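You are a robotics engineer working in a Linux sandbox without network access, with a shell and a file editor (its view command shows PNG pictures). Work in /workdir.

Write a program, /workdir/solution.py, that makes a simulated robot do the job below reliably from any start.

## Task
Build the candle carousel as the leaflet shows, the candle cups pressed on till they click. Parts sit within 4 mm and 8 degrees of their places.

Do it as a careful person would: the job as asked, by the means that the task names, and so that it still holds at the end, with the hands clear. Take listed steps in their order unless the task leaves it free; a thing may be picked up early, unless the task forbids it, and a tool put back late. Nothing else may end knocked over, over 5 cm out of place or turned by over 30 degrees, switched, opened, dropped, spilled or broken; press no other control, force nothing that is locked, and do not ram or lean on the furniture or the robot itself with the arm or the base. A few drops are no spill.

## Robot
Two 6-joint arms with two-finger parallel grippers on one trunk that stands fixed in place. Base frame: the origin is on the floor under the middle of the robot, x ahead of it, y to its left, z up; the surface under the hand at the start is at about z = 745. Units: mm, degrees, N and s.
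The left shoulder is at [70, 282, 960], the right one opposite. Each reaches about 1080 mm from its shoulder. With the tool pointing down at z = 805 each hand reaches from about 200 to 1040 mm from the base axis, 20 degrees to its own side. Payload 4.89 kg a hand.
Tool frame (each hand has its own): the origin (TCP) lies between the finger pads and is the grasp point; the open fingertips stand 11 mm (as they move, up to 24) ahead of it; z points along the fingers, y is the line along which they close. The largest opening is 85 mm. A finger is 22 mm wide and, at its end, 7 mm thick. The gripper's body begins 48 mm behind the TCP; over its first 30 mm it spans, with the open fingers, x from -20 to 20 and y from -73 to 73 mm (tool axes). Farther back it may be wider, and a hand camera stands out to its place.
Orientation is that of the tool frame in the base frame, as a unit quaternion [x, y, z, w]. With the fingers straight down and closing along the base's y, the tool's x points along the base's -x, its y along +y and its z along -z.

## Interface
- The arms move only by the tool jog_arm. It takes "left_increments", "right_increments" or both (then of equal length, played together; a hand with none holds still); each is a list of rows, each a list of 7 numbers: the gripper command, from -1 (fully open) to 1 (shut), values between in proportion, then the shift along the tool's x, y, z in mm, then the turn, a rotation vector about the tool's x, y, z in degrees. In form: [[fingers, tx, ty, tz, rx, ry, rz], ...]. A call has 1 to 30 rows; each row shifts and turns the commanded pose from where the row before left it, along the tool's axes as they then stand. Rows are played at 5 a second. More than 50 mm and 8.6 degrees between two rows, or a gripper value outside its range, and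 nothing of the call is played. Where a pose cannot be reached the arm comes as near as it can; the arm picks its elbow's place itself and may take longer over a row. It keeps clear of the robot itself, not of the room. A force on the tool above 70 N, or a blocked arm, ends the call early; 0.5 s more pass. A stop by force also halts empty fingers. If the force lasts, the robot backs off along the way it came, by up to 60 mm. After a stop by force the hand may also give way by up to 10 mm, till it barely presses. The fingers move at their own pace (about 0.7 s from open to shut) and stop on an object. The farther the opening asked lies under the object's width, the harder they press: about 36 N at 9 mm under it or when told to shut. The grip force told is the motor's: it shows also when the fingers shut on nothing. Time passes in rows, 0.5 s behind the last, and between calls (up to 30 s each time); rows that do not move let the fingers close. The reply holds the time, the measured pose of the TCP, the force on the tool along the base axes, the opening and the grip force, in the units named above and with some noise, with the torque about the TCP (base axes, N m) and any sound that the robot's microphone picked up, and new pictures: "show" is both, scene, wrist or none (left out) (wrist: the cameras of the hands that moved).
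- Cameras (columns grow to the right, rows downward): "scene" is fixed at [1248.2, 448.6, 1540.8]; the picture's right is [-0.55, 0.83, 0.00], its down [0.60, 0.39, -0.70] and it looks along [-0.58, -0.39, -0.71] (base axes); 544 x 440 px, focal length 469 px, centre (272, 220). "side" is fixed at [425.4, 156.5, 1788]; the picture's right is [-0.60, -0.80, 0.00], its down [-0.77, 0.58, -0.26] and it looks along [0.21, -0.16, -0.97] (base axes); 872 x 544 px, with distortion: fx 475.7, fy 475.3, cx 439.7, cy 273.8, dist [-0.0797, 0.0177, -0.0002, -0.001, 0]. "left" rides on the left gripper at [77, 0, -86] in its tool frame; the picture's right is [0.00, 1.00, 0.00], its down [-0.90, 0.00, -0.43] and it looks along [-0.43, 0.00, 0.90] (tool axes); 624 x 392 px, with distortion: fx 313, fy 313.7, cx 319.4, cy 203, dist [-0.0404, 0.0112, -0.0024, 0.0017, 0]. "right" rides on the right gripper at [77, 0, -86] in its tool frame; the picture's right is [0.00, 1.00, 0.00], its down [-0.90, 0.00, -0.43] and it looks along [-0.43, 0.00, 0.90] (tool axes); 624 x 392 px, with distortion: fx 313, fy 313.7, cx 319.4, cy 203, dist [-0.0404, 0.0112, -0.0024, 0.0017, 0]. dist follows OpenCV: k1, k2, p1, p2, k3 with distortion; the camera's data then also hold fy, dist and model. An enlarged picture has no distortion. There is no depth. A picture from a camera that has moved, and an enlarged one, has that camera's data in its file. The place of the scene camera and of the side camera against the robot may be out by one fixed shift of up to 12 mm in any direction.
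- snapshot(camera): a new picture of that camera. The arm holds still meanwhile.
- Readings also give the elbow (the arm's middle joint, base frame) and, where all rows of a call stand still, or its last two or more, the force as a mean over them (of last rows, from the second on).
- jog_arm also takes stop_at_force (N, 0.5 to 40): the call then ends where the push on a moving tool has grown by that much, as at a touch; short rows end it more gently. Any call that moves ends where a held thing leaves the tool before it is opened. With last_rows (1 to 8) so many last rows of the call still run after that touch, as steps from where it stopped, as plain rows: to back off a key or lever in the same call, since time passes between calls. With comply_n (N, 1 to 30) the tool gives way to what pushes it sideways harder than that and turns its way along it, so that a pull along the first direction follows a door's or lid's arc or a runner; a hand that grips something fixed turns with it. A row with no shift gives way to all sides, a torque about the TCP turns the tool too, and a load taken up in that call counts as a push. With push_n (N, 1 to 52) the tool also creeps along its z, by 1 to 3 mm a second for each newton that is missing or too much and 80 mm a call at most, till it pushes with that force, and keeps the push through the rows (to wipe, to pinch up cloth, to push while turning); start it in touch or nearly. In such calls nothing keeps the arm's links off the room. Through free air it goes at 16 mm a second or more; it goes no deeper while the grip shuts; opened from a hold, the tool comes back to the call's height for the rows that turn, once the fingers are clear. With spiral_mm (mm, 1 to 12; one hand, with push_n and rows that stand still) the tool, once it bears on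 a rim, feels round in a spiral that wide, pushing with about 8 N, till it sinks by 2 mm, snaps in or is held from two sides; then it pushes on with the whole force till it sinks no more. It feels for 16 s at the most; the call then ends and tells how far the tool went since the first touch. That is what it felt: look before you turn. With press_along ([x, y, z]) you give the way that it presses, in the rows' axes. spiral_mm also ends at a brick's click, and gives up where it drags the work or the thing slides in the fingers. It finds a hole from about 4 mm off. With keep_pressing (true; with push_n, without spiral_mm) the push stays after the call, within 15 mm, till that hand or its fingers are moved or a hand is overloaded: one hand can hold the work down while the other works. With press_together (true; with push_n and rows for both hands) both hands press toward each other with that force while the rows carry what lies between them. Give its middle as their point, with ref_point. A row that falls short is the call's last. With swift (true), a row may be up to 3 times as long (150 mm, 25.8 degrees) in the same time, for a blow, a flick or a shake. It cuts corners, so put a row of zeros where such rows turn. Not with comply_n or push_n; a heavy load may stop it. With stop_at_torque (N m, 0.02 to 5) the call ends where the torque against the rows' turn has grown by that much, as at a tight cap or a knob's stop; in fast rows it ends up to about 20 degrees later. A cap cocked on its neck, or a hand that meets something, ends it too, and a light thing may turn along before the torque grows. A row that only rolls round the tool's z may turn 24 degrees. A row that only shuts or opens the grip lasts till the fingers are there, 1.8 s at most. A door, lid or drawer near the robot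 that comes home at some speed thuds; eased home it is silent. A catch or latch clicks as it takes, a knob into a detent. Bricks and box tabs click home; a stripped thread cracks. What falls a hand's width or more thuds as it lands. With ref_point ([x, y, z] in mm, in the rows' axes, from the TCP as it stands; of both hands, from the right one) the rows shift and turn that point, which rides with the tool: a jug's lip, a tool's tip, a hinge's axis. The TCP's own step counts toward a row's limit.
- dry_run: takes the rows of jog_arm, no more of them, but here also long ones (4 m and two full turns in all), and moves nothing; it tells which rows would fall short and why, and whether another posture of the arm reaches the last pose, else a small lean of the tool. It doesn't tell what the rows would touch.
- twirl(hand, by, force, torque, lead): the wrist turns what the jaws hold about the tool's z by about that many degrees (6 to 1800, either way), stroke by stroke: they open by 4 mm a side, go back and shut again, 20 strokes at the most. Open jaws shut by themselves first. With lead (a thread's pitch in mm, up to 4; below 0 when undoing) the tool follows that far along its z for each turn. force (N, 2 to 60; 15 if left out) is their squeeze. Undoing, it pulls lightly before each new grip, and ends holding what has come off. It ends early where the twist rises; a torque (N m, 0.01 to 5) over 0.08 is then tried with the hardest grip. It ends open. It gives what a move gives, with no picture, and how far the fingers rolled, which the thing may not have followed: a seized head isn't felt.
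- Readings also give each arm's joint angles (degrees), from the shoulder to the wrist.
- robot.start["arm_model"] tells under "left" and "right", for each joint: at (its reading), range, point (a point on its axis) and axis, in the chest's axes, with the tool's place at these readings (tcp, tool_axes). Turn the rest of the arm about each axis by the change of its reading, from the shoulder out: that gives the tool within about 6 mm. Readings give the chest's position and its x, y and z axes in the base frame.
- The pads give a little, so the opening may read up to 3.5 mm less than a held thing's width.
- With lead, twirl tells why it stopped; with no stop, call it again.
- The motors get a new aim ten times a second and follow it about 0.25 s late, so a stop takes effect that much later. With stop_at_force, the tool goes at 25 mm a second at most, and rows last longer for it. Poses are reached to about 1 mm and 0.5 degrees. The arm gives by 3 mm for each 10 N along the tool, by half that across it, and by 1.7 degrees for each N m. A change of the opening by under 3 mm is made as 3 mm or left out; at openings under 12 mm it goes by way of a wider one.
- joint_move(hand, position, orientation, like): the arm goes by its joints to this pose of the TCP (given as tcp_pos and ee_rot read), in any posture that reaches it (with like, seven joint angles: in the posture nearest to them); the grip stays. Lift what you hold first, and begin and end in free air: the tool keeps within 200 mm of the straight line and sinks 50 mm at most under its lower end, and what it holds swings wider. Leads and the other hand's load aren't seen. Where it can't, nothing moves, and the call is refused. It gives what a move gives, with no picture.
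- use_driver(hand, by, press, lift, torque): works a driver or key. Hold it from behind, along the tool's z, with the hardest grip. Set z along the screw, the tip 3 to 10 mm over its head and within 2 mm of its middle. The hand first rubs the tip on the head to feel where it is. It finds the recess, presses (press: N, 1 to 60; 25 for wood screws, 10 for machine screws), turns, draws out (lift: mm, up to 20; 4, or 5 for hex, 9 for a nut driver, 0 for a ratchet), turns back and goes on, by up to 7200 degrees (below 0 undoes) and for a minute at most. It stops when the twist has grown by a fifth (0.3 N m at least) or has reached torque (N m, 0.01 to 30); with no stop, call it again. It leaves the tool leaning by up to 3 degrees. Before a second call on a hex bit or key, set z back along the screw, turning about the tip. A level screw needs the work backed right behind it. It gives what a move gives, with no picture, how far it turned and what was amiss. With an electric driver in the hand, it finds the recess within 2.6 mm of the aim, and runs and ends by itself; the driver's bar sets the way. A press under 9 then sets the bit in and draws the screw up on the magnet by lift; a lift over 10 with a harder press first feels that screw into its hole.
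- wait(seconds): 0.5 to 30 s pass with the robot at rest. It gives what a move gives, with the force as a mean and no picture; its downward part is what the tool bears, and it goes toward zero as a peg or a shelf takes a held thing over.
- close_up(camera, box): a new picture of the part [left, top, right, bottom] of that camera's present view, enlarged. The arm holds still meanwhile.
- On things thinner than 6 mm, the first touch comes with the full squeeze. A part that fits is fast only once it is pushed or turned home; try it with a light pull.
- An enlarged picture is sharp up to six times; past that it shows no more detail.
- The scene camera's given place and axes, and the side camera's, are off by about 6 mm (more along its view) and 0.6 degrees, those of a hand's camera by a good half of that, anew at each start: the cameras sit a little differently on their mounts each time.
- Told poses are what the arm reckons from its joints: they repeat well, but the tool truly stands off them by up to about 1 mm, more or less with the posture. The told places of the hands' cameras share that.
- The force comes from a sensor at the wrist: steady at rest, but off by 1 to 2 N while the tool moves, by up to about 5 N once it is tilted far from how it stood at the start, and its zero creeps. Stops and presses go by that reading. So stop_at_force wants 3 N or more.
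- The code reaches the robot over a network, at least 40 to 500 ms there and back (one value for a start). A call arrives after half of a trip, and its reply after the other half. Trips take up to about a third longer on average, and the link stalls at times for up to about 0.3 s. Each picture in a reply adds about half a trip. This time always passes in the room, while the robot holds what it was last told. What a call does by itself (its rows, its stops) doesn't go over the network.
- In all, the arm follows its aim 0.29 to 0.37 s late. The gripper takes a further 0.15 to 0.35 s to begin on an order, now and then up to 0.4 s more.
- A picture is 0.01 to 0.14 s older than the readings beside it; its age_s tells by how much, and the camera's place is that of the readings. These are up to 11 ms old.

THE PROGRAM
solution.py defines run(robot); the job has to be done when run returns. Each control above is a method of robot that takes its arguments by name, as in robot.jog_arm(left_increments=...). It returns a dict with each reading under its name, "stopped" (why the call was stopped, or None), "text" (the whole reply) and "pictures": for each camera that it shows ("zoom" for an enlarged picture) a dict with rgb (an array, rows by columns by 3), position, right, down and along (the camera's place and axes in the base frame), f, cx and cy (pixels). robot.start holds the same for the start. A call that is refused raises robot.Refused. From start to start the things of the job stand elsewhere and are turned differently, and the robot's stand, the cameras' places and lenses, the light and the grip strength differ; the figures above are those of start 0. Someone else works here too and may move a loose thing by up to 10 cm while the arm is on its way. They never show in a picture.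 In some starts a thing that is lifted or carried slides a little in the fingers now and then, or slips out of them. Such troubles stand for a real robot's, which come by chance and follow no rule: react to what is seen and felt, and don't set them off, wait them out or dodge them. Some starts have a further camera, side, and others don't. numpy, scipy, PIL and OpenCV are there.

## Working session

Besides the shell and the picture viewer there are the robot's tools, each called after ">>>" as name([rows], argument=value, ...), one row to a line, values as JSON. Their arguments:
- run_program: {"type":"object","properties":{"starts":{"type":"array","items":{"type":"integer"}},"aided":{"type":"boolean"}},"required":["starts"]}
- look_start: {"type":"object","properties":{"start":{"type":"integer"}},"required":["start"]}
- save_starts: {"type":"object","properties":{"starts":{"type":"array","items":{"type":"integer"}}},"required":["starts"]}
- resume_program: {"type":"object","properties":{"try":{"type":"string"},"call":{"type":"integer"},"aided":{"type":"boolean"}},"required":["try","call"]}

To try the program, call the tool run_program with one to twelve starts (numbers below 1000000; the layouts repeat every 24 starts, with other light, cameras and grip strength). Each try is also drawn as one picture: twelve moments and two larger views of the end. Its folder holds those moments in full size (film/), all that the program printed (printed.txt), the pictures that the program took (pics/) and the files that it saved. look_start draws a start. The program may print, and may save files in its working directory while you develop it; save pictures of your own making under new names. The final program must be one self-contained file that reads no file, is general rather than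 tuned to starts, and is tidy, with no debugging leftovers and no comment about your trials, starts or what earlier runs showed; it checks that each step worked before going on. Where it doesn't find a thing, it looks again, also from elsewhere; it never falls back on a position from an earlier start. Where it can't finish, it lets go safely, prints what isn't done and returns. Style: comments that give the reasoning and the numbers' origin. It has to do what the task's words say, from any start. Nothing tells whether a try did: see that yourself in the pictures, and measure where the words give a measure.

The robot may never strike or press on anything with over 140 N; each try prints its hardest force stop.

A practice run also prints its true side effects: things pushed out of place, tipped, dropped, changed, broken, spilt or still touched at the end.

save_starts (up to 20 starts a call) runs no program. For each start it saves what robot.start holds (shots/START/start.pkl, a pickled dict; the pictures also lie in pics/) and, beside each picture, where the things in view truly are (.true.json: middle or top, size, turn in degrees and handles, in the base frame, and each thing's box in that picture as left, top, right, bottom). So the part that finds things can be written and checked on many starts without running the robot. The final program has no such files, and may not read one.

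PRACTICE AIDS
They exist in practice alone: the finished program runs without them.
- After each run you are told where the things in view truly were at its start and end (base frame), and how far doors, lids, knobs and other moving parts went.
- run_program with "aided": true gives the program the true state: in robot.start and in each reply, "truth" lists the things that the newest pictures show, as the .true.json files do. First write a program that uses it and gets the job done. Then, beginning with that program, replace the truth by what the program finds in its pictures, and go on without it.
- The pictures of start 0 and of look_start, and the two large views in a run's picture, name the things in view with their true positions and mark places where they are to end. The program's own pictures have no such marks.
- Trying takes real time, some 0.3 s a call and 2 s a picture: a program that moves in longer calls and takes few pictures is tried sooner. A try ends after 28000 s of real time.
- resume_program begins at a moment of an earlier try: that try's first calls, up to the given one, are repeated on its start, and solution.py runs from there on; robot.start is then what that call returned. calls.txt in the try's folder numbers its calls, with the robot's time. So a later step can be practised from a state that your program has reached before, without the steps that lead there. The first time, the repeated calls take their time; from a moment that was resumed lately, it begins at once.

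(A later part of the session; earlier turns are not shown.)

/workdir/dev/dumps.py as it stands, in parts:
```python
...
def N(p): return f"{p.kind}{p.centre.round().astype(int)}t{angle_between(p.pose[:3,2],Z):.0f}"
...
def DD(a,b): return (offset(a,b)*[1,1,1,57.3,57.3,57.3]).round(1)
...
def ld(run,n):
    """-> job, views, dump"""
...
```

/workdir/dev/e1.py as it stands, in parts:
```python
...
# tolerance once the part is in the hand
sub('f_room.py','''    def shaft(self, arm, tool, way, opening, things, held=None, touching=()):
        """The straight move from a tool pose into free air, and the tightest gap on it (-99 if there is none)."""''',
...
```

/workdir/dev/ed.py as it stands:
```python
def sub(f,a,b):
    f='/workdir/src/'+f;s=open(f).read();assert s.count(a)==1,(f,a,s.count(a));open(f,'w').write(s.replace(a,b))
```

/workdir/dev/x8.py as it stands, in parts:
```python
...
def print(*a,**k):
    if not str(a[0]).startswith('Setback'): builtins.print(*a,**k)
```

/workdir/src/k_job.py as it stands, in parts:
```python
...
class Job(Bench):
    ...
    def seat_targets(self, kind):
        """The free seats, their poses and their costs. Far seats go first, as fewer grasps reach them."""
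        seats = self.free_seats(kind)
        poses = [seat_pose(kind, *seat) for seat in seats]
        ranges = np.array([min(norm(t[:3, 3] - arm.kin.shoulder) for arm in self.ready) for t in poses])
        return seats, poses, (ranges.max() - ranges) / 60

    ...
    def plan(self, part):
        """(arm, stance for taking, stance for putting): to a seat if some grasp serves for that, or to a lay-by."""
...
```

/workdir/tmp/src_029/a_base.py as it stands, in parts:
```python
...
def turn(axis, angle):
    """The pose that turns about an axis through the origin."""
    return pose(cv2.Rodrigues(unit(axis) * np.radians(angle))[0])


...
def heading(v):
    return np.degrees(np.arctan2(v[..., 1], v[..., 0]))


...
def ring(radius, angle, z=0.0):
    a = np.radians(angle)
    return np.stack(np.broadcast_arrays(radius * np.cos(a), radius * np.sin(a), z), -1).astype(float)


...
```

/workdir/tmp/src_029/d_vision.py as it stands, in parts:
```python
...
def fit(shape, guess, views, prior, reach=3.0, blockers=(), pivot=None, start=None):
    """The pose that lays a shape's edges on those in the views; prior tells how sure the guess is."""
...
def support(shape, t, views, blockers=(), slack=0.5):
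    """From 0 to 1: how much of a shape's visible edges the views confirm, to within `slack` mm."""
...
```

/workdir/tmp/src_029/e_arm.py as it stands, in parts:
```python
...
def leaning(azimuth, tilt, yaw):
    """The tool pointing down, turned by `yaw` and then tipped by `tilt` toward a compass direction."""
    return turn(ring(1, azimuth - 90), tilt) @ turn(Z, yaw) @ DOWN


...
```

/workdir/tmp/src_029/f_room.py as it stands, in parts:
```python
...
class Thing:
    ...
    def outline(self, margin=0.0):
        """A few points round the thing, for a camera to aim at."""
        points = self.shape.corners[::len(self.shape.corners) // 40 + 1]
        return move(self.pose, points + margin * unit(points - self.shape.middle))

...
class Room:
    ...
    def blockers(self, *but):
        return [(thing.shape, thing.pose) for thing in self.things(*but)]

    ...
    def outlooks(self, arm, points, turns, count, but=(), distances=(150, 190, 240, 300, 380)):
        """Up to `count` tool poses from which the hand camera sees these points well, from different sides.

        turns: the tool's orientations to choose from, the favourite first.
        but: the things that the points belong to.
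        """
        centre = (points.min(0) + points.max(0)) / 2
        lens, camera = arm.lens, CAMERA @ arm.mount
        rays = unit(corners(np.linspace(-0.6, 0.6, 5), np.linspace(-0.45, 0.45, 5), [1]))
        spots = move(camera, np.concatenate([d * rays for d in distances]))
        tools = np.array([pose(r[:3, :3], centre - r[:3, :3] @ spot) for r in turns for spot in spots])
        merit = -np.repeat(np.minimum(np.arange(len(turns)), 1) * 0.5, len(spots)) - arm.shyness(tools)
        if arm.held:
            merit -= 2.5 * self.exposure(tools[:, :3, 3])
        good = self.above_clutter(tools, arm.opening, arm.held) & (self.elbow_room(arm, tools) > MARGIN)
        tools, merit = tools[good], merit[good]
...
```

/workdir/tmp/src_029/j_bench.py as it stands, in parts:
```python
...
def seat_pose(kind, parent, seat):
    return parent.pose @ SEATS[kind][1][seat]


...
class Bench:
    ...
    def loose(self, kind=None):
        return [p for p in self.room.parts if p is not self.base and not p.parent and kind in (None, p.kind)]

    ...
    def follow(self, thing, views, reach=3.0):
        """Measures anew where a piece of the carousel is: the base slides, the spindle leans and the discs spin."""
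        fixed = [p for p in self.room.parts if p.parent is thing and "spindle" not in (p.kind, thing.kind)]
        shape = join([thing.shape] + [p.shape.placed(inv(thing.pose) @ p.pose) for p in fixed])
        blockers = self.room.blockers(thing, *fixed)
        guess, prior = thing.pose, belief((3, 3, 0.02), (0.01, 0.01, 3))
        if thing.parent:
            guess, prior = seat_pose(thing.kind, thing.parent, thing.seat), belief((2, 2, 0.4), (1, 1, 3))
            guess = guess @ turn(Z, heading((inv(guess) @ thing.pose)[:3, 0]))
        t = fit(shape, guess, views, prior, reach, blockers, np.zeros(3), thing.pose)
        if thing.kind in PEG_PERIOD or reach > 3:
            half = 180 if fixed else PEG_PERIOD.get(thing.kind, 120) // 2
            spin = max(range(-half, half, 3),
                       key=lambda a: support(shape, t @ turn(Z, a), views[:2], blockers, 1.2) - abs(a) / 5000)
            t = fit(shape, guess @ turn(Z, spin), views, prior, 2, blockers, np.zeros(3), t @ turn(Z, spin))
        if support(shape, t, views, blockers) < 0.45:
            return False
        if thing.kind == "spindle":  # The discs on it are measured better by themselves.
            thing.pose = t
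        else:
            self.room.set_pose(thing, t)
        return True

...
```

View /workdir/tmp/b.png

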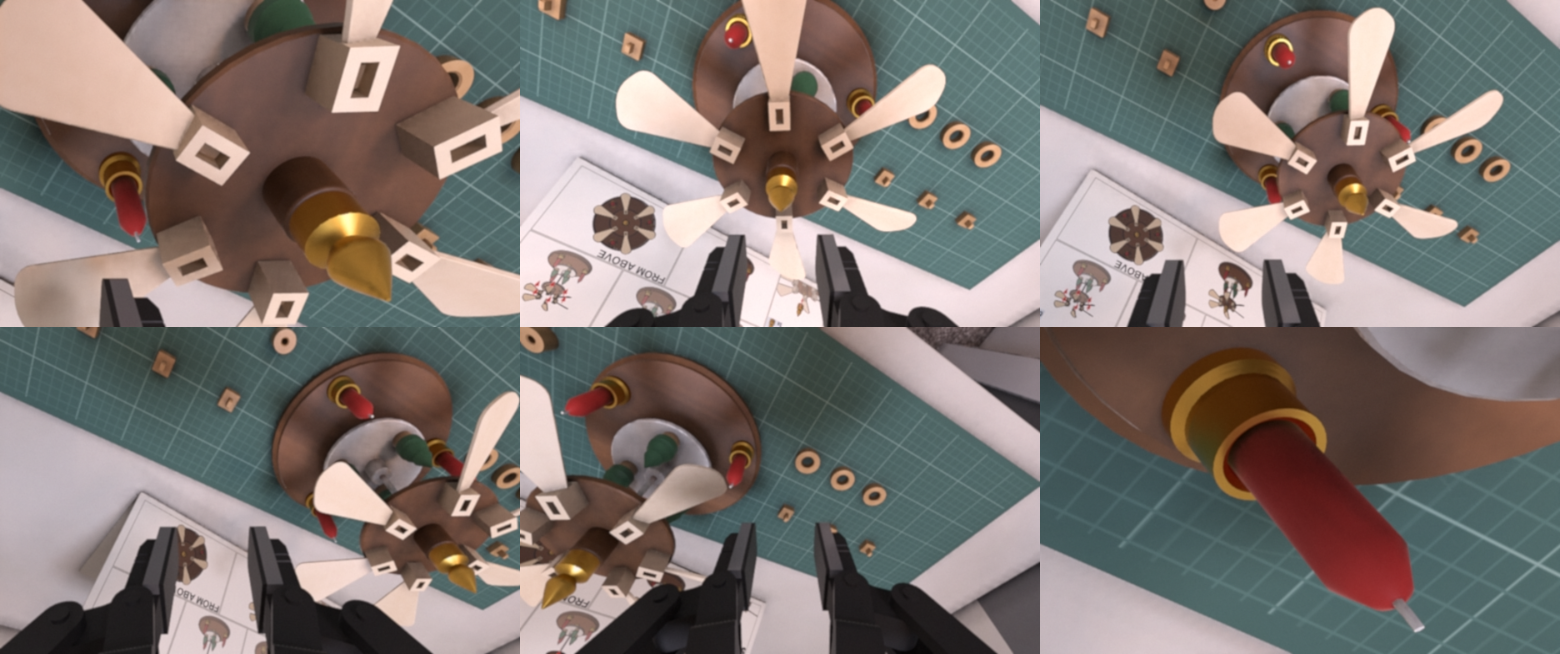

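View /workdir/tmp/a.png

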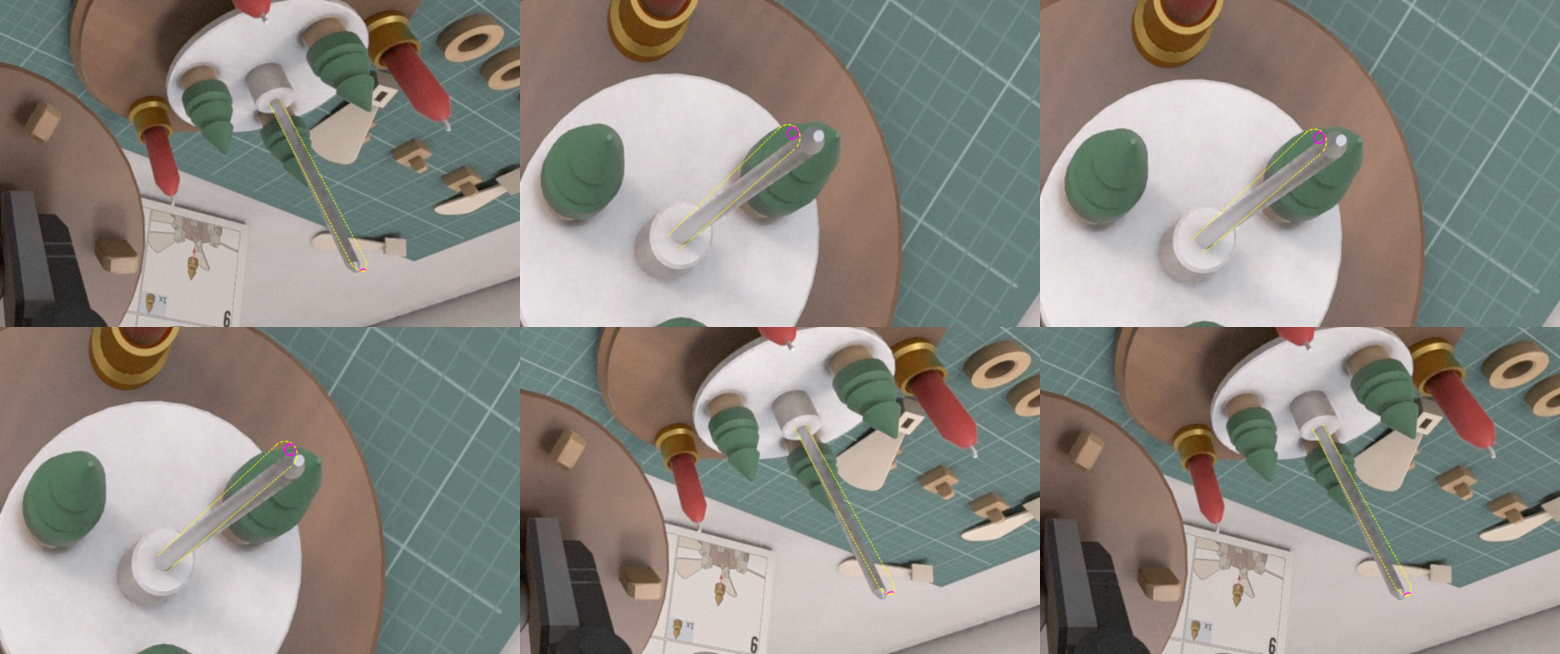

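```bash
cd /workdir; sed -n 24,75p runs/030_start313/log.txt | cut -c1-170; grep -A14 "no longer" runs/030_start322/log.txt | cut -c1-220 | head -20;  grep -B4 "no longer" runs/030_start322/log.txt | cut -c1-220 | head -5
```

```text
  243   59   creep 5 False off [ 0.1 -0.1 10.3  0.1  0.  -0.1] F [ 0.4 -0.5  0.5] w 20.3
  244   59   go True off [-0.  -0.4  7.8] F [-2.5  1.1 11.1] w 20.3
  246   59   go False off [-0.  -0.1  9.1] F [-3.7  1.6 16.4] w 20.3
  247   59      TEXT heard: snap
  247   59   go False off [ 0.1 -0.2  8.8] F [-4.5  2.5 18.9] w 20.3
  248   59   go True off [ 0.2 -0.2 -0.1] F [-1.7  1.2  7.6] w 20.3
  254   59  > fetch cup d010 call 139
  259   59   review d011 3 gone [] new [] moved [] missing {}
  259   60   plan cup[889 286 765]t1 left  close [-0.  1. -0.] dir [-0.  0. -1.] cost 2.1 tip [-0.   0.   7.5] w 21.0 34 tilts 1 0 target 0 of 2 0.5s
  266   60   creep 6 True off [ 0.   0.5 -0.7  0.  -0.2  0.3] F [-0.9 -0.9  0.2] w 34.4
  272   60   hold [ 0.4  0.6  0.2 -0.2 -0.  -0. ] sup 0.96 w 20.8 d012
  272   60  > insert left d013 call 152
  276   61   follow base True [-0.5 -0.9  0.  -0.   0.  -0.1] yaw -0 
  281   62   hold [ 0.1  0.  -0.2 -0.1 -0.2 -0. ] sup 0.95 w 20.8 d014
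  281   62   follow base True [ 0.1  0.3  0.  -0.   0.  -0.3] yaw -0 
  284   62   creep 6 True off [ 0.2  0.5 -0.1  0.  -0.1  0.3] F [-0.9 -0.7 -0.1] w 20.8
  285   62   creep 5 False off [-0.   0.7 10.9 -0.1 -0.1  0.3] F [ 0.  -0.2 -0.5] w 20.8
  287   62   go True off [-0.   0.5  7.9] F [-4.4  1.7 14.4] w 20.8
  288   62   go False off [0.4 0.7 9.7] F [-5.9  1.8 19.9] w 20.8
  289   62      TEXT heard: snap
  289   62   go False off [0.5 0.1 9.4] F [-5.5  3.5 23.3] w 20.8
  291   62   go True off [0.6 0.1 0.3] F [-4.   0.7 11. ] w 20.8
  296   62  > fetch cup d015 call 169
  303   62   review d016 3 gone [] new [] moved [] missing {}
  303   63   plan cup[668 -70 765]t0 left  close [-0.  1. -0.] dir [-0.  0. -1.] cost 2.1 tip [-0.   0.   7.5] w 21.0 34 tilts 0 0 target 0 of 1 0.5s
  310   63   creep 6 True off [-0.3 -0.5 -0.4  0.   0.1  0.2] F [-0.4  0.4  0. ] w 34.4
  318   63   hold [-0.1  0.5  0.3  0.   0.1  0. ] sup 0.97 w 20.8 d017
  318   63  > insert left d018 call 183
  323   64   follow base False [0. 0. 0. 0. 0. 0.] yaw -0 d019
  323   64   !! Setback the base is not as it was
  323   64  > recover the base is not as it was
  323   64   > inspect 
  330   64    follow base False [0. 0. 0. 0. 0. 0.] yaw -0 d020
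  330   64    > find_base 
  330   66     follow base True [-5.5 -0.1  0.  -0.   0.  -1.3] yaw -0 
  330   66   > scan [810.3 -10.5 773.9] 130
  340   67    review d021 3 gone [] new [] moved [] missing {}
  340   67  > insert left d022 call 201
  347   67   follow base True [ 0.1  0.3  0.   0.   0.  -0.2] yaw -0 
  352   68   hold [-0.1 -0.   0.1  0.  -0.3  0. ] sup 0.95 w 20.8 d023
  352   68   follow base True [ 0.2 -0.   0.  -0.   0.   0.2] yaw 0 
  355   68   creep 6 True off [-0.  -0.6  0.2  0.1 -0.  -0.1] F [-0.3 -0.6 -1.1] w 20.8
  356   68   creep 5 False off [-0.  -0.5 10.6  0.1 -0.  -0.1] F [ 0.2 -0.8 -0.9] w 20.8
  358   68   go False off [-0.1 -0.4  8.1] F [-0.6 -0.7 11.4] w 20.8
  359   68   go False off [-0.  -0.3  9.6] F [-2.7  0.  18.5] w 20.8
  360   68      TEXT heard: snap
  360   68   go False off [ 0.1 -0.2  9.3] F [-3.   0.2 21.3] w 20.8
  362   68   go True off [ 0.1 -0.2  0.3] F [-0.1 -1.5  9. ] w 20.8
  367   68  > fetch spindle d024 call 218
  381   69   review d025 3 gone [] new [] moved [('spindle[ 766 -145  824]t1', [0.0, 1.0, -1.0, 0.0, -0.0, -5.0])] missing {}
  381   69   plan spindle[ 766 -145  824]t1 right  close [-0.  1. -0.] dir [-0.  0. -1.] cost 1.1 tip [ -0.   0. 113.] w 5.0 18 tilts 1 0 target 0 of 1 0.4s
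  388   70   creep 6 True off [ 0.4  0.4 -0.4  0.  -0.1 -0. ] F [ 0.7 -0.3  0.1] w 17.9
  838  114   !! Setback a candle is no longer where it was
  838  114  > recover a candle is no longer where it was
  838  114   > scan [610.7 323.2 754.4] 130
  847  115    review d054 3 gone [] new [] moved [] missing {'candle': 1}
  847  115  > fetch candle d055 call 422
  847  115   > search candle
  917  120    review d056 24 gone [] new ['candle[610 323 750]t90'] moved [] missing {}
  934  123   review d057 3 gone ['candle[610 323 750]t90'] new ['candle[612 323 751]t90'] moved [] missing {}
  934  123   plan candle[612 323 751]t90 left  close [-0.  1. -0.] dir [ 0.5  0.  -0.9] cost 3.6 tip [-3.9  0.  21.8] w 13.8 27 tilts 60 30 target 0 of 1 0.4s
  948  124   creep 6 True off [ 0.3 -0.4  0.2 -0.   0.3 -0.2] F [3.1 0.  0.5] w 26.8
  956  124   hold [-0.5  0.2  0.2 -0.4 -0.4  0.3] sup 0.30 w 13.6 d058
  956  124  > insert left d059 call 488
  965  125   follow cup True [ 0.4  0.2 -0.2  0.  -0.4 -0. ] yaw -0 
  970  126   hold [-0.3 -0.2  0.7  0.1 -0.4  0. ] sup 0.25 w 13.6 d060
  970  126   follow cup True [-0.  -0.   0.1 -0.   0.   0. ] yaw -0 
  973  126   creep 6 True off [-0.   0.1  0.  -0.2 -0.2  0.1] F [-0.5  1.1  0.7] w 13.6
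  829  113   sits candle True [-0.   0.4 -0.1][ 0.5  0.1 -0.1]
  829  113   verified candle[773  53 812]t0
  829  113  > fetch candle d052 call 410
  838  114   review d053 3 gone ['candle[611 323 754]t98'] new [] moved [] missing {'candle': 1}
  838  114   !! Setback a candle is no longer where it was
```

```bash
cd /workdir/dev; export OMP_NUM_THREADS=1; cat > /tmp/e.py <<'E'
from ed import sub
sub('j_bench.py','''        t = fit(shape, guess, views, prior, reach, blockers, np.zeros(3), thing.pose)
''','''        starts = [thing.pose]
        if thing.kind == "spindle":  # With 1.1 degrees of play in the bush, its tip can sway by its own width.
            starts += [guess @ turn(ring(1, a), 1.1) for a in range(0, 360, 60)]
        t = max((fit(shape, guess, views, prior, reach, blockers, np.zeros(3), start) for start in starts),
                key=lambda t: support(shape, t, views, blockers))
''')
E
PYTHONPATH=. python3 /tmp/e.py; python3 - <<'E'
from dumps import *
for n in (61,64,67,71):
    j,v,D=ld('030_start315',n);sp=j.room.parts[D['thing']];t0=time.time()
    r=j.follow(sp,v);print(n,r,DD(sp.pose,seat_pose('spindle',j.base,0)),round(support(sp.shape,sp.pose,v,j.room.blockers(sp)),2),round(time.time()-t0,1))
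E
grep -l "follow spindle False" ../runs/02[5-9]*/log.txt
```

```text
61 True [ 0.2  0.1 -0.   0.   0.3 -0. ] 0.83 0.3
64 True [ 0.3  0.2 -0.  -0.   0.3  0. ] 0.86 0.3
67 True [ 0.3  0.2 -0.  -0.   0.3  0. ] 0.89 0.3
71 False [-0.   0.4  0.  -0.   0.3  0. ] 0.0 0.2
../runs/026_start288/log.txt
../runs/026_start292/log.txt
../runs/026_start297/log.txt
../runs/026_start299/log.txt
../runs/026_start309/log.txt
../runs/027_start289/log.txt
../runs/027_start298/log.txt
../runs/027_start300/log.txt
../runs/027_start305/log.txt
../runs/029_start325/log.txt
../runs/029_start328/log.txt
../runs/029_start330/log.txt
../runs/029_start331/log.txt
```

```bash
cd /workdir/dev; export OMP_NUM_THREADS=1; grep -E "PLAN|plan .*ROUGH|> fetch vane" ../runs/030_start315/log.txt | cut -c1-150; cat > t54.py <<'E'
from dumps import *
import tracemalloc,lib
tracemalloc.start()
def meas(name,f):
    def g(*a,**k):
        tracemalloc.reset_peak();b=tracemalloc.get_traced_memory()[0];r=f(*a,**k);c,p=tracemalloc.get_traced_memory()
        if p-b>30e6: print('  ',name,'peak +%d MB, now %d'%((p-b)/1e6,c/1e6),flush=True)
        return r
    return g
lib.rough_grasps=meas('rough',rough_grasps);lib.plan_move=meas('plan_move',plan_move)
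Room.outlooks=meas('outlooks',Room.outlooks);Room.route=meas('route',Room.route)
for a in sys.argv[1:]:
    r,n,kind=a.split(':');j,v,D=ld(r,int(n))
    if kind=='review': meas('review',j.review)(v,D['low'],D['high']);continue
    if kind=='insert':
        arm=j.active;meas('ins',j.stance_for)(arm,*j.seat_targets(arm.held[0].kind)[1:]);continue
    for part in j.loose(kind): print(N(part));j.plan(part)
E
python3 t54.py 030_start315:1:review 030_start315:97:vane 030_start315:102:vane
```

```text
  967  164  > fetch vane d072 call 524
 1020  171  > fetch vane d077 call 554
 1072  179  > fetch vane d082 call 585
 1131  190  > fetch vane d087 call 614
 1194  200  > fetch vane d092 call 646
 1249  211  > fetch vane d097 call 675
 1259  211   NO PLAN vane[943 317 757]t33 1 0.2s
 1259  214   plan vane[943 317 757]t33 left ROUGH close [0.1 0.9 0.5] dir [ 0.3  0.5 -0.8] cost 4.4 tip [2.4 3.7 0.8] w 18.2 32 tilts 0 10 target 3 of
 1295  215  > fetch vane d102 call 696
 1304  215   NO PLAN vane[767 304 763]t161 1 0.2s
 1304  218   NO PLAN vane[767 304 763]t161 384 0.3s
 1304  219   plan vane[767 304 763]t161 left ROUGH close [-0.9 -0.   0.5] dir [ 0.4 -0.6  0.7] cost 5.3 tip [ 0.9 -1.2  8.8] w 20.6 34 tilts 27 54 tar
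 1344  220  > fetch vane d107 call 717
   review peak +164 MB, now 153
vane[942 320 756]t33
   rough peak +61 MB, now 156
vane[770 304 764]t0
```

```bash
cd /workdir/dev; export OMP_NUM_THREADS=1; cat > /tmp/e.py <<'E'
from ed import sub
sub('f_room.py','''        centre = (points.min(0) + points.max(0)) / 2
        lens, camera''','''        centre, points = (points.min(0) + points.max(0)) / 2, points[::len(points) // 100 + 1]
        lens, camera''')
E
python3 - <<'E'
from dumps import *
import tracemalloc
j,v,D=ld('030_start315',61);arm=j.active;built=[p for p in j.room.parts if p.parent]
points=np.vstack([p.outline() for p in [j.base,*built]]);tw=heading(points.mean(0)-arm.kin.shoulder)
tracemalloc.start();r=j.room.outlooks(arm,points,[leaning(tw,t,tw) for t in (10,0,30)],4,[j.base,*built]);print(len(points),len(r),tracemalloc.get_traced_memory()[1]//1e6)
E
PYTHONPATH=. python3 /tmp/e.py; python3 - <<'E'
from dumps import *
import tracemalloc
j,v,D=ld('030_start315',61);arm=j.active;built=[p for p in j.room.parts if p.parent]
points=np.vstack([p.outline() for p in [j.base,*built]]);tw=heading(points.mean(0)-arm.kin.shoulder)
tracemalloc.start();r=j.room.outlooks(arm,points,[leaning(tw,t,tw) for t in (10,0,30)],4,[j.base,*built]);print(len(points),len(r),tracemalloc.get_traced_memory()[1]//1e6)
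E
cd ..; python3 dev/build.py dev/trace.py; dev/smoke.sh; df -h /workdir | tail -1
```

```text
429 4 659.0
429 4 134.0
Not done, as no hand camera gets a clear view of the base. Not in the carousel: 3 x cup, 1 x spindle, 1 x turntable, 3 x tree, 3 x candle, 1 x hub, 6 x vane, 1 x finial.
/dev/vda        252G   11G   71G  14% /
```

>>> run_program(starts=[1351,1353,1355,1357,1359,1360,1361,1364,1365,1344])

```text
start 1351: the program ran to its end; ended at 1484 s after 736 calls; force stops 0; side effects: none; picture: runs/031_start1351/film.png
truly, at the start (base frame, mm): chime candle middle [608.0, 193.0, 752.0], turned 90.0 degrees; chime candle middle [903.0, 357.0, 782.0], turned -109.0 degrees; chime candle middle [791.0, 392.0, 782.0], turned 24.0 degrees; spindle middle [766.0, -144.0, 824.0], turned -90.0 degrees; turntable middle [697.0, 389.0, 766.0], turned 140.0 degrees; fir tree middle [688.0, 73.0, 778.0], turned -14.0 degrees; fir tree middle [729.0, -241.0, 778.0], turned 17.0 degrees; fir tree middle [796.0, -277.0, 778.0], turned -8.0 degrees; fan hub middle [794.0, -409.0, 770.0], turned 152.0 degrees; fan vane middle [798.0, 199.0, 760.0], turned 85.0 degrees; fan vane middle [892.0, 210.0, 760.0], turned 152.0 degrees; fan vane middle [880.0, 292.0, 760.0], turned -36.0 degrees; fan vane middle [919.0, -173.0, 759.0], turned -5.0 degrees; fan vane middle [660.0, -362.0, 760.0], turned 117.0 degrees; fan vane middle [826.0, -197.0, 760.0], turned 158.0 degrees; finial middle [668.0, -297.0, 770.0], turned 85.0 degrees
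truly, at the end (base frame, mm): chime candle middle [768.0, -75.0, 809.0], turned -74.0 degrees; chime candle middle [772.0, 53.0, 809.0], turned -138.0 degrees; chime candle middle [881.0, -15.0, 809.0], turned -28.0 degrees; spindle middle [808.0, -13.0, 842.0], turned -84.0 degrees; turntable middle [808.0, -13.0, 812.0], turned 147.0 degrees; fir tree middle [826.0, 15.0, 831.0], turned 36.0 degrees; fir tree middle [775.0, -11.0, 831.0], turned 33.0 degrees; fir tree middle [823.0, -42.0, 830.0], turned -40.0 degrees; fan hub middle [809.0, -14.0, 910.0], turned 91.0 degrees; fan vane middle [753.0, -48.0, 907.0], turned -149.0 degrees; fan vane middle [808.0, 52.0, 907.0], turned 91.0 degrees; fan vane middle [751.0, 18.0, 908.0], turned 151.0 degrees; fan vane middle [866.0, 20.0, 906.0], turned 31.0 degrees; fan vane middle [867.0, -46.0, 906.0], turned -29.0 degrees; fan vane middle [810.0, -80.0, 906.0], turned -89.0 degrees; finial middle [810.0, -15.0, 934.0], turned 99.0 degrees
Setback: the base is not as it was.
The carousel is built.

start 1353: the program ran to its end; ended at 1313 s after 711 calls; force stops 0; side effects: none; picture: runs/031_start1353/film.png
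truly, at the start (base frame, mm): chime candle middle [880.0, 211.0, 782.0], turned 179.0 degrees; chime candle middle [951.0, 216.0, 773.0], turned -55.0 degrees; chime candle middle [858.0, 252.0, 782.0], turned -38.0 degrees; spindle middle [766.0, -144.0, 824.0], turned -90.0 degrees; turntable middle [749.0, 349.0, 766.0], turned 40.0 degrees; fir tree middle [800.0, 111.0, 778.0], turned 3.0 degrees; fir tree middle [657.0, -228.0, 778.0], turned 26.0 degrees; fir tree middle [684.0, -474.0, 755.0], turned 27.0 degrees; fan hub middle [804.0, -423.0, 770.0], turned -16.0 degrees; fan vane middle [663.0, 17.0, 760.0], turned 110.0 degrees; fan vane middle [771.0, 175.0, 765.0], turned -150.0 degrees; fan vane middle [870.0, 368.0, 760.0], turned -58.0 degrees; fan vane middle [871.0, -162.0, 765.0], turned 160.0 degrees; fan vane middle [687.0, -358.0, 760.0], turned -122.0 degrees; fan vane middle [833.0, -322.0, 761.0], turned 173.0 degrees; finial middle [754.0, -329.0, 770.0], turned 77.0 degrees
truly, at the end (base frame, mm): chime candle middle [774.0, 52.0, 809.0], turned 174.0 degrees; chime candle middle [778.0, -76.0, 809.0], turned -59.0 degrees; chime candle middle [887.0, -9.0, 809.0], turned -55.0 degrees; spindle middle [815.0, -11.0, 842.0], turned -84.0 degrees; turntable middle [814.0, -11.0, 812.0], turned 30.0 degrees; fir tree middle [831.0, 17.0, 830.0], turned 95.0 degrees; fir tree middle [831.0, -40.0, 830.0], turned -13.0 degrees; fir tree middle [782.0, -11.0, 831.0], turned 28.0 degrees; fan hub middle [816.0, -11.0, 910.0], turned -88.0 degrees; fan vane middle [814.0, 55.0, 907.0], turned 92.0 degrees; fan vane middle [758.0, 20.0, 907.0], turned 152.0 degrees; fan vane middle [760.0, -46.0, 907.0], turned -148.0 degrees; fan vane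 middle [818.0, -77.0, 906.0], turned -88.0 degrees; fan vane middle [872.0, 24.0, 907.0], turned 32.0 degrees; fan vane middle [874.0, -42.0, 907.0], turned -28.0 degrees; finial middle [816.0, -11.0, 934.0], turned 103.0 degrees
The carousel is built.

start 1355: the program ran to its end; ended at 1811 s after 984 calls; force stops 0; side effects: none; picture: runs/031_start1355/film.png
truly, at the start (base frame, mm): chime candle middle [812.0, 196.0, 782.0], turned 78.0 degrees; chime candle middle [675.0, 2.0, 782.0], turned -116.0 degrees; chime candle middle [954.0, 232.0, 773.0], turned -15.0 degrees; spindle middle [766.0, -144.0, 824.0], turned -90.0 degrees; turntable middle [888.0, 336.0, 766.0], turned -89.0 degrees; fir tree middle [675.0, -43.0, 778.0], turned 75.0 degrees; fir tree middle [677.0, -267.0, 778.0], turned -135.0 degrees; fir tree middle [817.0, -393.0, 778.0], turned 10.0 degrees; fan hub middle [687.0, -400.0, 770.0], turned -39.0 degrees; fan vane middle [700.0, 410.0, 760.0], turned 6.0 degrees; fan vane middle [892.0, 235.0, 760.0], turned 44.0 degrees; fan vane middle [661.0, 154.0, 759.0], turned 165.0 degrees; fan vane middle [848.0, -168.0, 764.0], turned 15.0 degrees; fan vane middle [921.0, -236.0, 759.0], turned -19.0 degrees; fan vane middle [881.0, -349.0, 760.0], turned -112.0 degrees; finial middle [674.0, -172.0, 770.0], turned -11.0 degrees
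truly, at the end (base frame, mm): chime candle middle [772.0, 55.0, 809.0], turned 73.0 degrees; chime candle middle [884.0, -9.0, 809.0], turned -108.0 degrees; chime candle middle [773.0, -73.0, 809.0], turned -88.0 degrees; spindle middle [811.0, -9.0, 842.0], turned -86.0 degrees; turntable middle [811.0, -9.0, 812.0], turned -89.0 degrees; fir tree middle [827.0, 20.0, 830.0], turned 179.0 degrees; fir tree middle [828.0, -37.0, 830.0], turned -167.0 degrees; fir tree middle [778.0, -10.0, 831.0], turned 41.0 degrees; fan hub middle [812.0, -9.0, 910.0], turned -149.0 degrees; fan vane middle [756.0, -43.0, 907.0], turned -150.0 degrees; fan vane middle [813.0, -75.0, 906.0], turned -90.0 degrees; fan vane middle [755.0, 23.0, 907.0], turned 150.0 degrees; fan vane middle [869.0, 24.0, 906.0], turned 31.0 degrees; fan vane middle [812.0, 57.0, 907.0], turned 91.0 degrees; fan vane middle [870.0, -42.0, 906.0], turned -29.0 degrees; finial middle [812.0, -10.0, 934.0], turned -2.0 degrees
The carousel is built.

start 1357: the program ran to its end; ended at 1629 s after 766 calls; force stops 0; side effects: none; picture: runs/031_start1357/film.png
truly, at the start (base frame, mm): chime candle middle [631.0, -74.0, 773.0], turned -57.0 degrees; chime candle middle [651.0, 84.0, 782.0], turned 50.0 degrees; chime candle middle [791.0, 218.0, 782.0], turned -70.0 degrees; spindle middle [766.0, -194.0, 824.0], turned -90.0 degrees; turntable middle [701.0, 312.0, 766.0], turned -63.0 degrees; fir tree middle [708.0, 63.0, 778.0], turned 144.0 degrees; fir tree middle [785.0, -356.0, 778.0], turned -175.0 degrees; fir tree middle [847.0, -318.0, 778.0], turned -47.0 degrees; fan hub middle [656.0, -355.0, 770.0], turned -143.0 degrees; fan vane middle [851.0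, 211.0, 760.0], turned 0.0 degrees; fan vane middle [886.0, 122.0, 760.0], turned 47.0 degrees; fan vane middle [880.0, 323.0, 760.0], turned 121.0 degrees; fan vane middle [849.0, -246.0, 760.0], turned 164.0 degrees; fan vane middle [895.0, -437.0, 760.0], turned 173.0 degrees; fan vane middle [941.0, -282.0, 760.0], turned -86.0 degrees; finial middle [800.0, -298.0, 770.0], turned -66.0 degrees
truly, at the end (base frame, mm): chime candle middle [884.0, -61.0, 809.0], turned -64.0 degrees; chime candle middle [773.0, 2.0, 809.0], turned 56.0 degrees; chime candle middle [774.0, -126.0, 809.0], turned -86.0 degrees; spindle middle [812.0, -62.0, 842.0], turned -87.0 degrees; turntable middle [812.0, -62.0, 812.0], turned -89.0 degrees; fir tree middle [828.0, -33.0, 830.0], turned 69.0 degrees; fir tree middle [779.0, -62.0, 831.0], turned -155.0 degrees; fir tree middle [829.0, -90.0, 830.0], turned -146.0 degrees; fan hub middle [813.0, -62.0, 910.0], turned 150.0 degrees; fan vane middle [756.0, -95.0, 907.0], turned -150.0 degrees; fan vane middle [870.0, -29.0, 906.0], turned 30.0 degrees; fan vane middle [756.0, -29.0, 908.0], turned 150.0 degrees; fan vane middle [871.0, -95.0, 906.0], turned -30.0 degrees; fan vane middle [814.0, -128.0, 906.0], turned -90.0 degrees; fan vane middle [813.0, 4.0, 907.0], turned 90.0 degrees; finial middle [814.0, -62.0, 934.0], turned -48.0 degrees
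The carousel is built.

start 1359: the program ran to its end; ended at 1528 s after 771 calls; force stops 0; side effects: none; picture: runs/031_start1359/film.png
truly, at the start (base frame, mm): chime candle middle [686.0, 162.0, 782.0], turned -87.0 degrees; chime candle middle [683.0, 125.0, 782.0], turned -138.0 degrees; chime candle middle [915.0, 334.0, 782.0], turned 162.0 degrees; spindle middle [766.0, -144.0, 824.0], turned -90.0 degrees; turntable middle [686.0, 390.0, 766.0], turned 48.0 degrees; fir tree middle [660.0, -144.0, 778.0], turned -41.0 degrees; fir tree middle [938.0, -216.0, 778.0], turned 179.0 degrees; fir tree middle [999.0, -260.0, 755.0], turned -83.0 degrees; fan hub middle [743.0, -354.0, 770.0], turned -10.0 degrees; fan vane middle [756.0, 200.0, 765.0], turned 17.0 degrees; fan vane middle [825.0, 366.0, 760.0], turned -86.0 degrees; fan vane middle [864.0, 280.0, 771.0], turned 0.0 degrees; fan vane middle [857.0, -415.0, 759.0], turned -98.0 degrees; fan vane middle [636.0, -239.0, 758.0], turned -106.0 degrees; fan vane middle [861.0, -315.0, 762.0], turned 108.0 degrees; finial middle [792.0, -190.0, 770.0], turned -67.0 degrees
truly, at the end (base frame, mm): chime candle middle [774.0, 56.0, 809.0], turned -85.0 degrees; chime candle middle [885.0, -9.0, 809.0], turned 155.0 degrees; chime candle middle [775.0, -73.0, 809.0], turned 135.0 degrees; spindle middle [812.0, -9.0, 842.0], turned -91.0 degrees; turntable middle [812.0, -9.0, 812.0], turned 29.0 degrees; fir tree middle [830.0, 20.0, 830.0], turned -14.0 degrees; fir tree middle [828.0, -38.0, 830.0], turned -84.0 degrees; fir tree middle [779.0, -8.0, 831.0], turned -99.0 degrees; fan hub middle [814.0, -9.0, 910.0], turned -90.0 degrees; fan vane middle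 [757.0, -41.0, 908.0], turned -150.0 degrees; fan vane middle [757.0, 25.0, 908.0], turned 150.0 degrees; fan vane middle [814.0, 57.0, 907.0], turned 90.0 degrees; fan vane middle [871.0, 24.0, 906.0], turned 30.0 degrees; fan vane middle [814.0, -75.0, 907.0], turned -90.0 degrees; fan vane middle [871.0, -42.0, 906.0], turned -30.0 degrees; finial middle [815.0, -9.0, 934.0], turned -59.0 degrees
The carousel is built.

start 1360: the program ran to its end; ended at 1406 s after 733 calls; force stops 0; side effects: none; picture: runs/031_start1360/film.png
truly, at the start (base frame, mm): chime candle middle [631.0, 163.0, 773.0], turned 26.0 degrees; chime candle middle [821.0, 371.0, 782.0], turned 23.0 degrees; chime candle middle [882.0, 125.0, 782.0], turned -13.0 degrees; spindle middle [766.0, -144.0, 824.0], turned -90.0 degrees; turntable middle [670.0, 333.0, 766.0], turned -105.0 degrees; fir tree middle [684.0, 17.0, 778.0], turned -126.0 degrees; fir tree middle [858.0, -396.0, 778.0], turned 138.0 degrees; fir tree middle [991.0, -318.0, 755.0], turned 78.0 degrees; fan hub middle [736.0, -379.0, 770.0], turned -62.0 degrees; fan vane middle [647.0, -37.0, 757.0], turned -173.0 degrees; fan vane middle [910.0, 208.0, 760.0], turned -89.0 degrees; fan vane middle [794.0, 161.0, 760.0], turned 94.0 degrees; fan vane middle [651.0, -272.0, 758.0], turned 149.0 degrees; fan vane middle [855.0, -209.0, 760.0], turned 0.0 degrees; fan vane middle [742.0, -245.0, 760.0], turned 71.0 degrees; finial middle [885.0, -354.0, 770.0], turned 162.0 degrees
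truly, at the end (base frame, mm): chime candle middle [775.0, -75.0, 809.0], turned 5.0 degrees; chime candle middle [885.0, -11.0, 809.0], turned -11.0 degrees; chime candle middle [774.0, 54.0, 809.0], turned -17.0 degrees; spindle middle [812.0, -11.0, 842.0], turned -85.0 degrees; turntable middle [812.0, -11.0, 812.0], turned 149.0 degrees; fir tree middle [829.0, 17.0, 830.0], turned -73.0 degrees; fir tree middle [828.0, -40.0, 830.0], turned 121.0 degrees; fir tree middle [779.0, -10.0, 831.0], turned 70.0 degrees; fan hub middle [814.0, -11.0, 910.0], turned -149.0 degrees; fan vane middle [813.0, 55.0, 907.0], turned 91.0 degrees; fan vane middle [756.0, 21.0, 907.0], turned 151.0 degrees; fan vane middle [757.0, -45.0, 907.0], turned -149.0 degrees; fan vane middle [815.0, -77.0, 907.0], turned -89.0 degrees; fan vane middle [871.0, 22.0, 906.0], turned 31.0 degrees; fan vane middle [871.0, -44.0, 906.0], turned -29.0 degrees; finial middle [814.0, -11.0, 934.0], turned -176.0 degrees
The carousel is built.

start 1361: the program ran to its end; ended at 1598 s after 713 calls; force stops 0; side effects: none; picture: runs/031_start1361/film.png
truly, at the start (base frame, mm): chime candle middle [738.0, 258.0, 782.0], turned 28.0 degrees; chime candle middle [836.0, 342.0, 782.0], turned 92.0 degrees; chime candle middle [827.0, 243.0, 782.0], turned -168.0 degrees; spindle middle [766.0, -144.0, 824.0], turned -90.0 degrees; turntable middle [715.0, 330.0, 766.0], turned -90.0 degrees; fir tree middle [937.0, 52.0, 778.0], turned 118.0 degrees; fir tree middle [646.0, -249.0, 778.0], turned 52.0 degrees; fir tree middle [657.0, -420.0, 778.0], turned 2.0 degrees; fan hub middle [743.0, -421.0, 770.0], turned -30.0 degrees; fan vane middle [628.0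, 129.0, 756.0], turned 72.0 degrees; fan vane middle [905.0, 336.0, 760.0], turned 157.0 degrees; fan vane middle [694.0, 231.0, 760.0], turned -74.0 degrees; fan vane middle [884.0, -277.0, 760.0], turned -64.0 degrees; fan vane middle [795.0, -256.0, 760.0], turned 8.0 degrees; fan vane middle [890.0, -385.0, 760.0], turned 31.0 degrees; finial middle [761.0, -324.0, 770.0], turned -133.0 degrees
truly, at the end (base frame, mm): chime candle middle [771.0, -69.0, 809.0], turned -6.0 degrees; chime candle middle [883.0, -7.0, 809.0], turned 66.0 degrees; chime candle middle [773.0, 59.0, 809.0], turned -177.0 degrees; spindle middle [811.0, -6.0, 842.0], turned -80.0 degrees; turntable middle [810.0, -6.0, 812.0], turned -90.0 degrees; fir tree middle [828.0, 23.0, 830.0], turned 44.0 degrees; fir tree middle [778.0, -6.0, 831.0], turned 58.0 degrees; fir tree middle [828.0, -34.0, 830.0], turned -36.0 degrees; fan hub middle [812.0, -6.0, 910.0], turned -152.0 degrees; fan vane middle [756.0, 29.0, 907.0], turned 148.0 degrees; fan vane middle [810.0, -72.0, 907.0], turned -92.0 degrees; fan vane middle [754.0, -37.0, 907.0], turned -152.0 degrees; fan vane middle [868.0, -42.0, 906.0], turned -32.0 degrees; fan vane middle [815.0, 60.0, 906.0], turned 88.0 degrees; fan vane middle [871.0, 24.0, 906.0], turned 28.0 degrees; finial middle [812.0, -6.0, 934.0], turned -107.0 degrees
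The carousel is built.

start 1364: the program ran to its end; ended at 2065 s after 1081 calls; force stops 0; side effects: none; picture: runs/031_start1364/film.png
truly, at the start (base frame, mm): chime candle middle [968.0, -44.0, 758.0], turned -74.0 degrees; chime candle middle [837.0, 178.0, 782.0], turned -138.0 degrees; chime candle middle [864.0, 287.0, 782.0], turned 179.0 degrees; spindle middle [766.0, -144.0, 824.0], turned -90.0 degrees; turntable middle [654.0, 359.0, 766.0], turned 39.0 degrees; fir tree middle [660.0, -95.0, 778.0], turned -77.0 degrees; fir tree middle [835.0, -398.0, 778.0], turned -39.0 degrees; fir tree middle [759.0, -476.0, 755.0], turned -17.0 degrees; fan hub middle [715.0, -345.0, 770.0], turned -90.0 degrees; fan vane middle [864.0, 140.0, 771.0], turned 0.0 degrees; fan vane middle [835.0, 342.0, 760.0], turned -5.0 degrees; fan vane middle [757.0, 150.0, 765.0], turned -40.0 degrees; fan vane middle [858.0, -207.0, 760.0], turned 148.0 degrees; fan vane middle [688.0, -207.0, 760.0], turned 99.0 degrees; fan vane middle [890.0, -290.0, 760.0], turned -174.0 degrees; finial middle [878.0, -373.0, 770.0], turned 2.0 degrees
truly, at the end (base frame, mm): chime candle middle [947.0, 3.0, 752.0], turned 0.0 degrees; chime candle middle [885.0, -9.0, 809.0], turned -141.0 degrees; chime candle middle [775.0, 56.0, 809.0], turned 159.0 degrees; spindle middle [811.0, -8.0, 842.0], turned -87.0 degrees; turntable middle [811.0, -8.0, 812.0], turned 28.0 degrees; fir tree middle [827.0, -38.0, 830.0], turned -14.0 degrees; fir tree middle [829.0, 20.0, 830.0], turned -7.0 degrees; fir tree middle [778.0, -7.0, 831.0], turned 75.0 degrees; fan hub middle [715.0, -345.0, 770.0], turned -90.0 degrees; fan vane middle [864.0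, 140.0, 771.0], turned 0.0 degrees; fan vane middle [835.0, 342.0, 760.0], turned -5.0 degrees; fan vane middle [757.0, 150.0, 765.0], turned -40.0 degrees; fan vane middle [858.0, -207.0, 760.0], turned 148.0 degrees; fan vane middle [688.0, -207.0, 760.0], turned 99.0 degrees; fan vane middle [890.0, -290.0, 760.0], turned -174.0 degrees; finial middle [878.0, -373.0, 770.0], turned 2.0 degrees
Setback: a cup has slipped out of the fingers.
Setback: a cup is no longer where it was.
Setback: a cup lay where no grasp gets at it.
Setback: a candle lay where no grasp gets at it.
Setback: a candle lay where no grasp gets at it.
Setback: a candle lay where no grasp gets at it.
Setback: a candle lay where no grasp gets at it.
Setback: a candle lay where no grasp gets at it.
Setback: a candle is no longer where it was.
Setback: a candle lay where no grasp gets at it.
Setback: a candle lay where no grasp gets at it.
Setback: a candle lay where no grasp gets at it.
Setback: a candle lay where no grasp gets at it.
Setback: a candle lay where no grasp gets at it.
Not done, as the tries for the next part are used up. Not in the carousel: 1 x candle, 1 x hub, 6 x vane, 1 x finial.

start 1365: the program ran to its end; ended at 1390 s after 785 calls; force stops 0; side effects: none; picture: runs/031_start1365/film.png
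truly, at the start (base frame, mm): chime candle middle [662.0, -34.0, 782.0], turned -159.0 degrees; chime candle middle [974.0, 86.0, 752.0], turned 90.0 degrees; chime candle middle [656.0, 55.0, 782.0], turned 30.0 degrees; spindle middle [766.0, -144.0, 824.0], turned -90.0 degrees; turntable middle [702.0, 383.0, 766.0], turned 41.0 degrees; fir tree middle [881.0, -138.0, 778.0], turned -104.0 degrees; fir tree middle [644.0, -166.0, 778.0], turned -29.0 degrees; fir tree middle [751.0, -237.0, 778.0], turned -124.0 degrees; fan hub middle [726.0, -378.0, 770.0], turned -90.0 degrees; fan vane middle [774.0, 165.0, 765.0], turned -116.0 degrees; fan vane middle [881.0, 378.0, 760.0], turned 11.0 degrees; fan vane middle [746.0, 264.0, 764.0], turned -58.0 degrees; fan vane middle [750.0, -291.0, 760.0], turned -2.0 degrees; fan vane middle [882.0, -371.0, 760.0], turned 20.0 degrees; fan vane middle [819.0, -277.0, 762.0], turned -98.0 degrees; finial middle [912.0, -202.0, 770.0], turned 42.0 degrees
truly, at the end (base frame, mm): chime candle middle [775.0, 56.0, 809.0], turned -157.0 degrees; chime candle middle [774.0, -72.0, 809.0], turned 149.0 degrees; chime candle middle [885.0, -8.0, 809.0], turned 17.0 degrees; spindle middle [813.0, -7.0, 842.0], turned -79.0 degrees; turntable middle [812.0, -7.0, 812.0], turned 31.0 degrees; fir tree middle [830.0, -36.0, 830.0], turned -165.0 degrees; fir tree middle [829.0, 22.0, 830.0], turned 5.0 degrees; fir tree middle [780.0, -8.0, 831.0], turned -112.0 degrees; fan hub middle [814.0, -7.0, 910.0], turned -152.0 degrees; fan vane middle [812.0, -73.0, 908.0], turned -92.0 degrees; fan vane middle [758.0, 28.0, 906.0], turned 148.0 degrees; fan vane middle [756.0, -38.0, 908.0], turned -152.0 degrees; fan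 vane middle [816.0, 59.0, 905.0], turned 88.0 degrees; fan vane middle [870.0, -42.0, 907.0], turned -32.0 degrees; fan vane middle [872.0, 24.0, 906.0], turned 28.0 degrees; finial middle [814.0, -6.0, 934.0], turned 50.0 degrees
Setback: a vane has slipped out of the fingers.
Setback: the fingers have not shut squarely on a vane.
The carousel is built.

start 1344: the program ran to its end; ended at 1405 s after 746 calls; force stops 0; side effects: none; picture: runs/031_start1344/film.png
truly, at the start (base frame, mm): chime candle middle [674.0, 168.0, 782.0], turned 9.0 degrees; chime candle middle [900.0, 334.0, 782.0], turned -55.0 degrees; chime candle middle [683.0, 40.0, 782.0], turned -28.0 degrees; spindle middle [766.0, -144.0, 824.0], turned -90.0 degrees; turntable middle [714.0, 368.0, 766.0], turned 1.0 degrees; fir tree middle [811.0, -132.0, 778.0], turned 150.0 degrees; fir tree middle [885.0, -389.0, 778.0], turned 55.0 degrees; fir tree middle [796.0, -387.0, 778.0], turned -24.0 degrees; fan hub middle [648.0, -320.0, 770.0], turned 89.0 degrees; fan vane middle [904.0, 160.0, 760.0], turned 88.0 degrees; fan vane middle [818.0, 203.0, 765.0], turned -25.0 degrees; fan vane middle [826.0, 338.0, 760.0], turned 159.0 degrees; fan vane middle [864.0, -231.0, 771.0], turned -2.0 degrees; fan vane middle [880.0, -301.0, 760.0], turned -59.0 degrees; fan vane middle [961.0, -178.0, 751.0], turned -89.0 degrees; finial middle [886.0, -166.0, 770.0], turned -107.0 degrees
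truly, at the end (base frame, mm): chime candle middle [776.0, -70.0, 809.0], turned 33.0 degrees; chime candle middle [776.0, 58.0, 809.0], turned -81.0 degrees; chime candle middle [886.0, -6.0, 809.0], turned -40.0 degrees; spindle middle [814.0, -6.0, 842.0], turned -84.0 degrees; turntable middle [814.0, -6.0, 812.0], turned -89.0 degrees; fir tree middle [830.0, 23.0, 830.0], turned -141.0 degrees; fir tree middle [781.0, -7.0, 831.0], turned 78.0 degrees; fir tree middle [831.0, -35.0, 830.0], turned -65.0 degrees; fan hub middle [816.0, -7.0, 910.0], turned -147.0 degrees; fan vane middle [760.0, -42.0, 907.0], turned -147.0 degrees; fan vane middle [813.0, 59.0, 907.0], turned 93.0 degrees; fan vane middle [757.0, 24.0, 908.0], turned 153.0 degrees; fan vane middle [819.0, -73.0, 906.0], turned -87.0 degrees; fan vane middle [874.0, -37.0, 905.0], turned -27.0 degrees; fan vane middle [871.0, 29.0, 905.0], turned 33.0 degrees; finial middle [816.0, -7.0, 934.0], turned -104.0 degrees
Setback: the base is not as it was.
The carousel is built.
```

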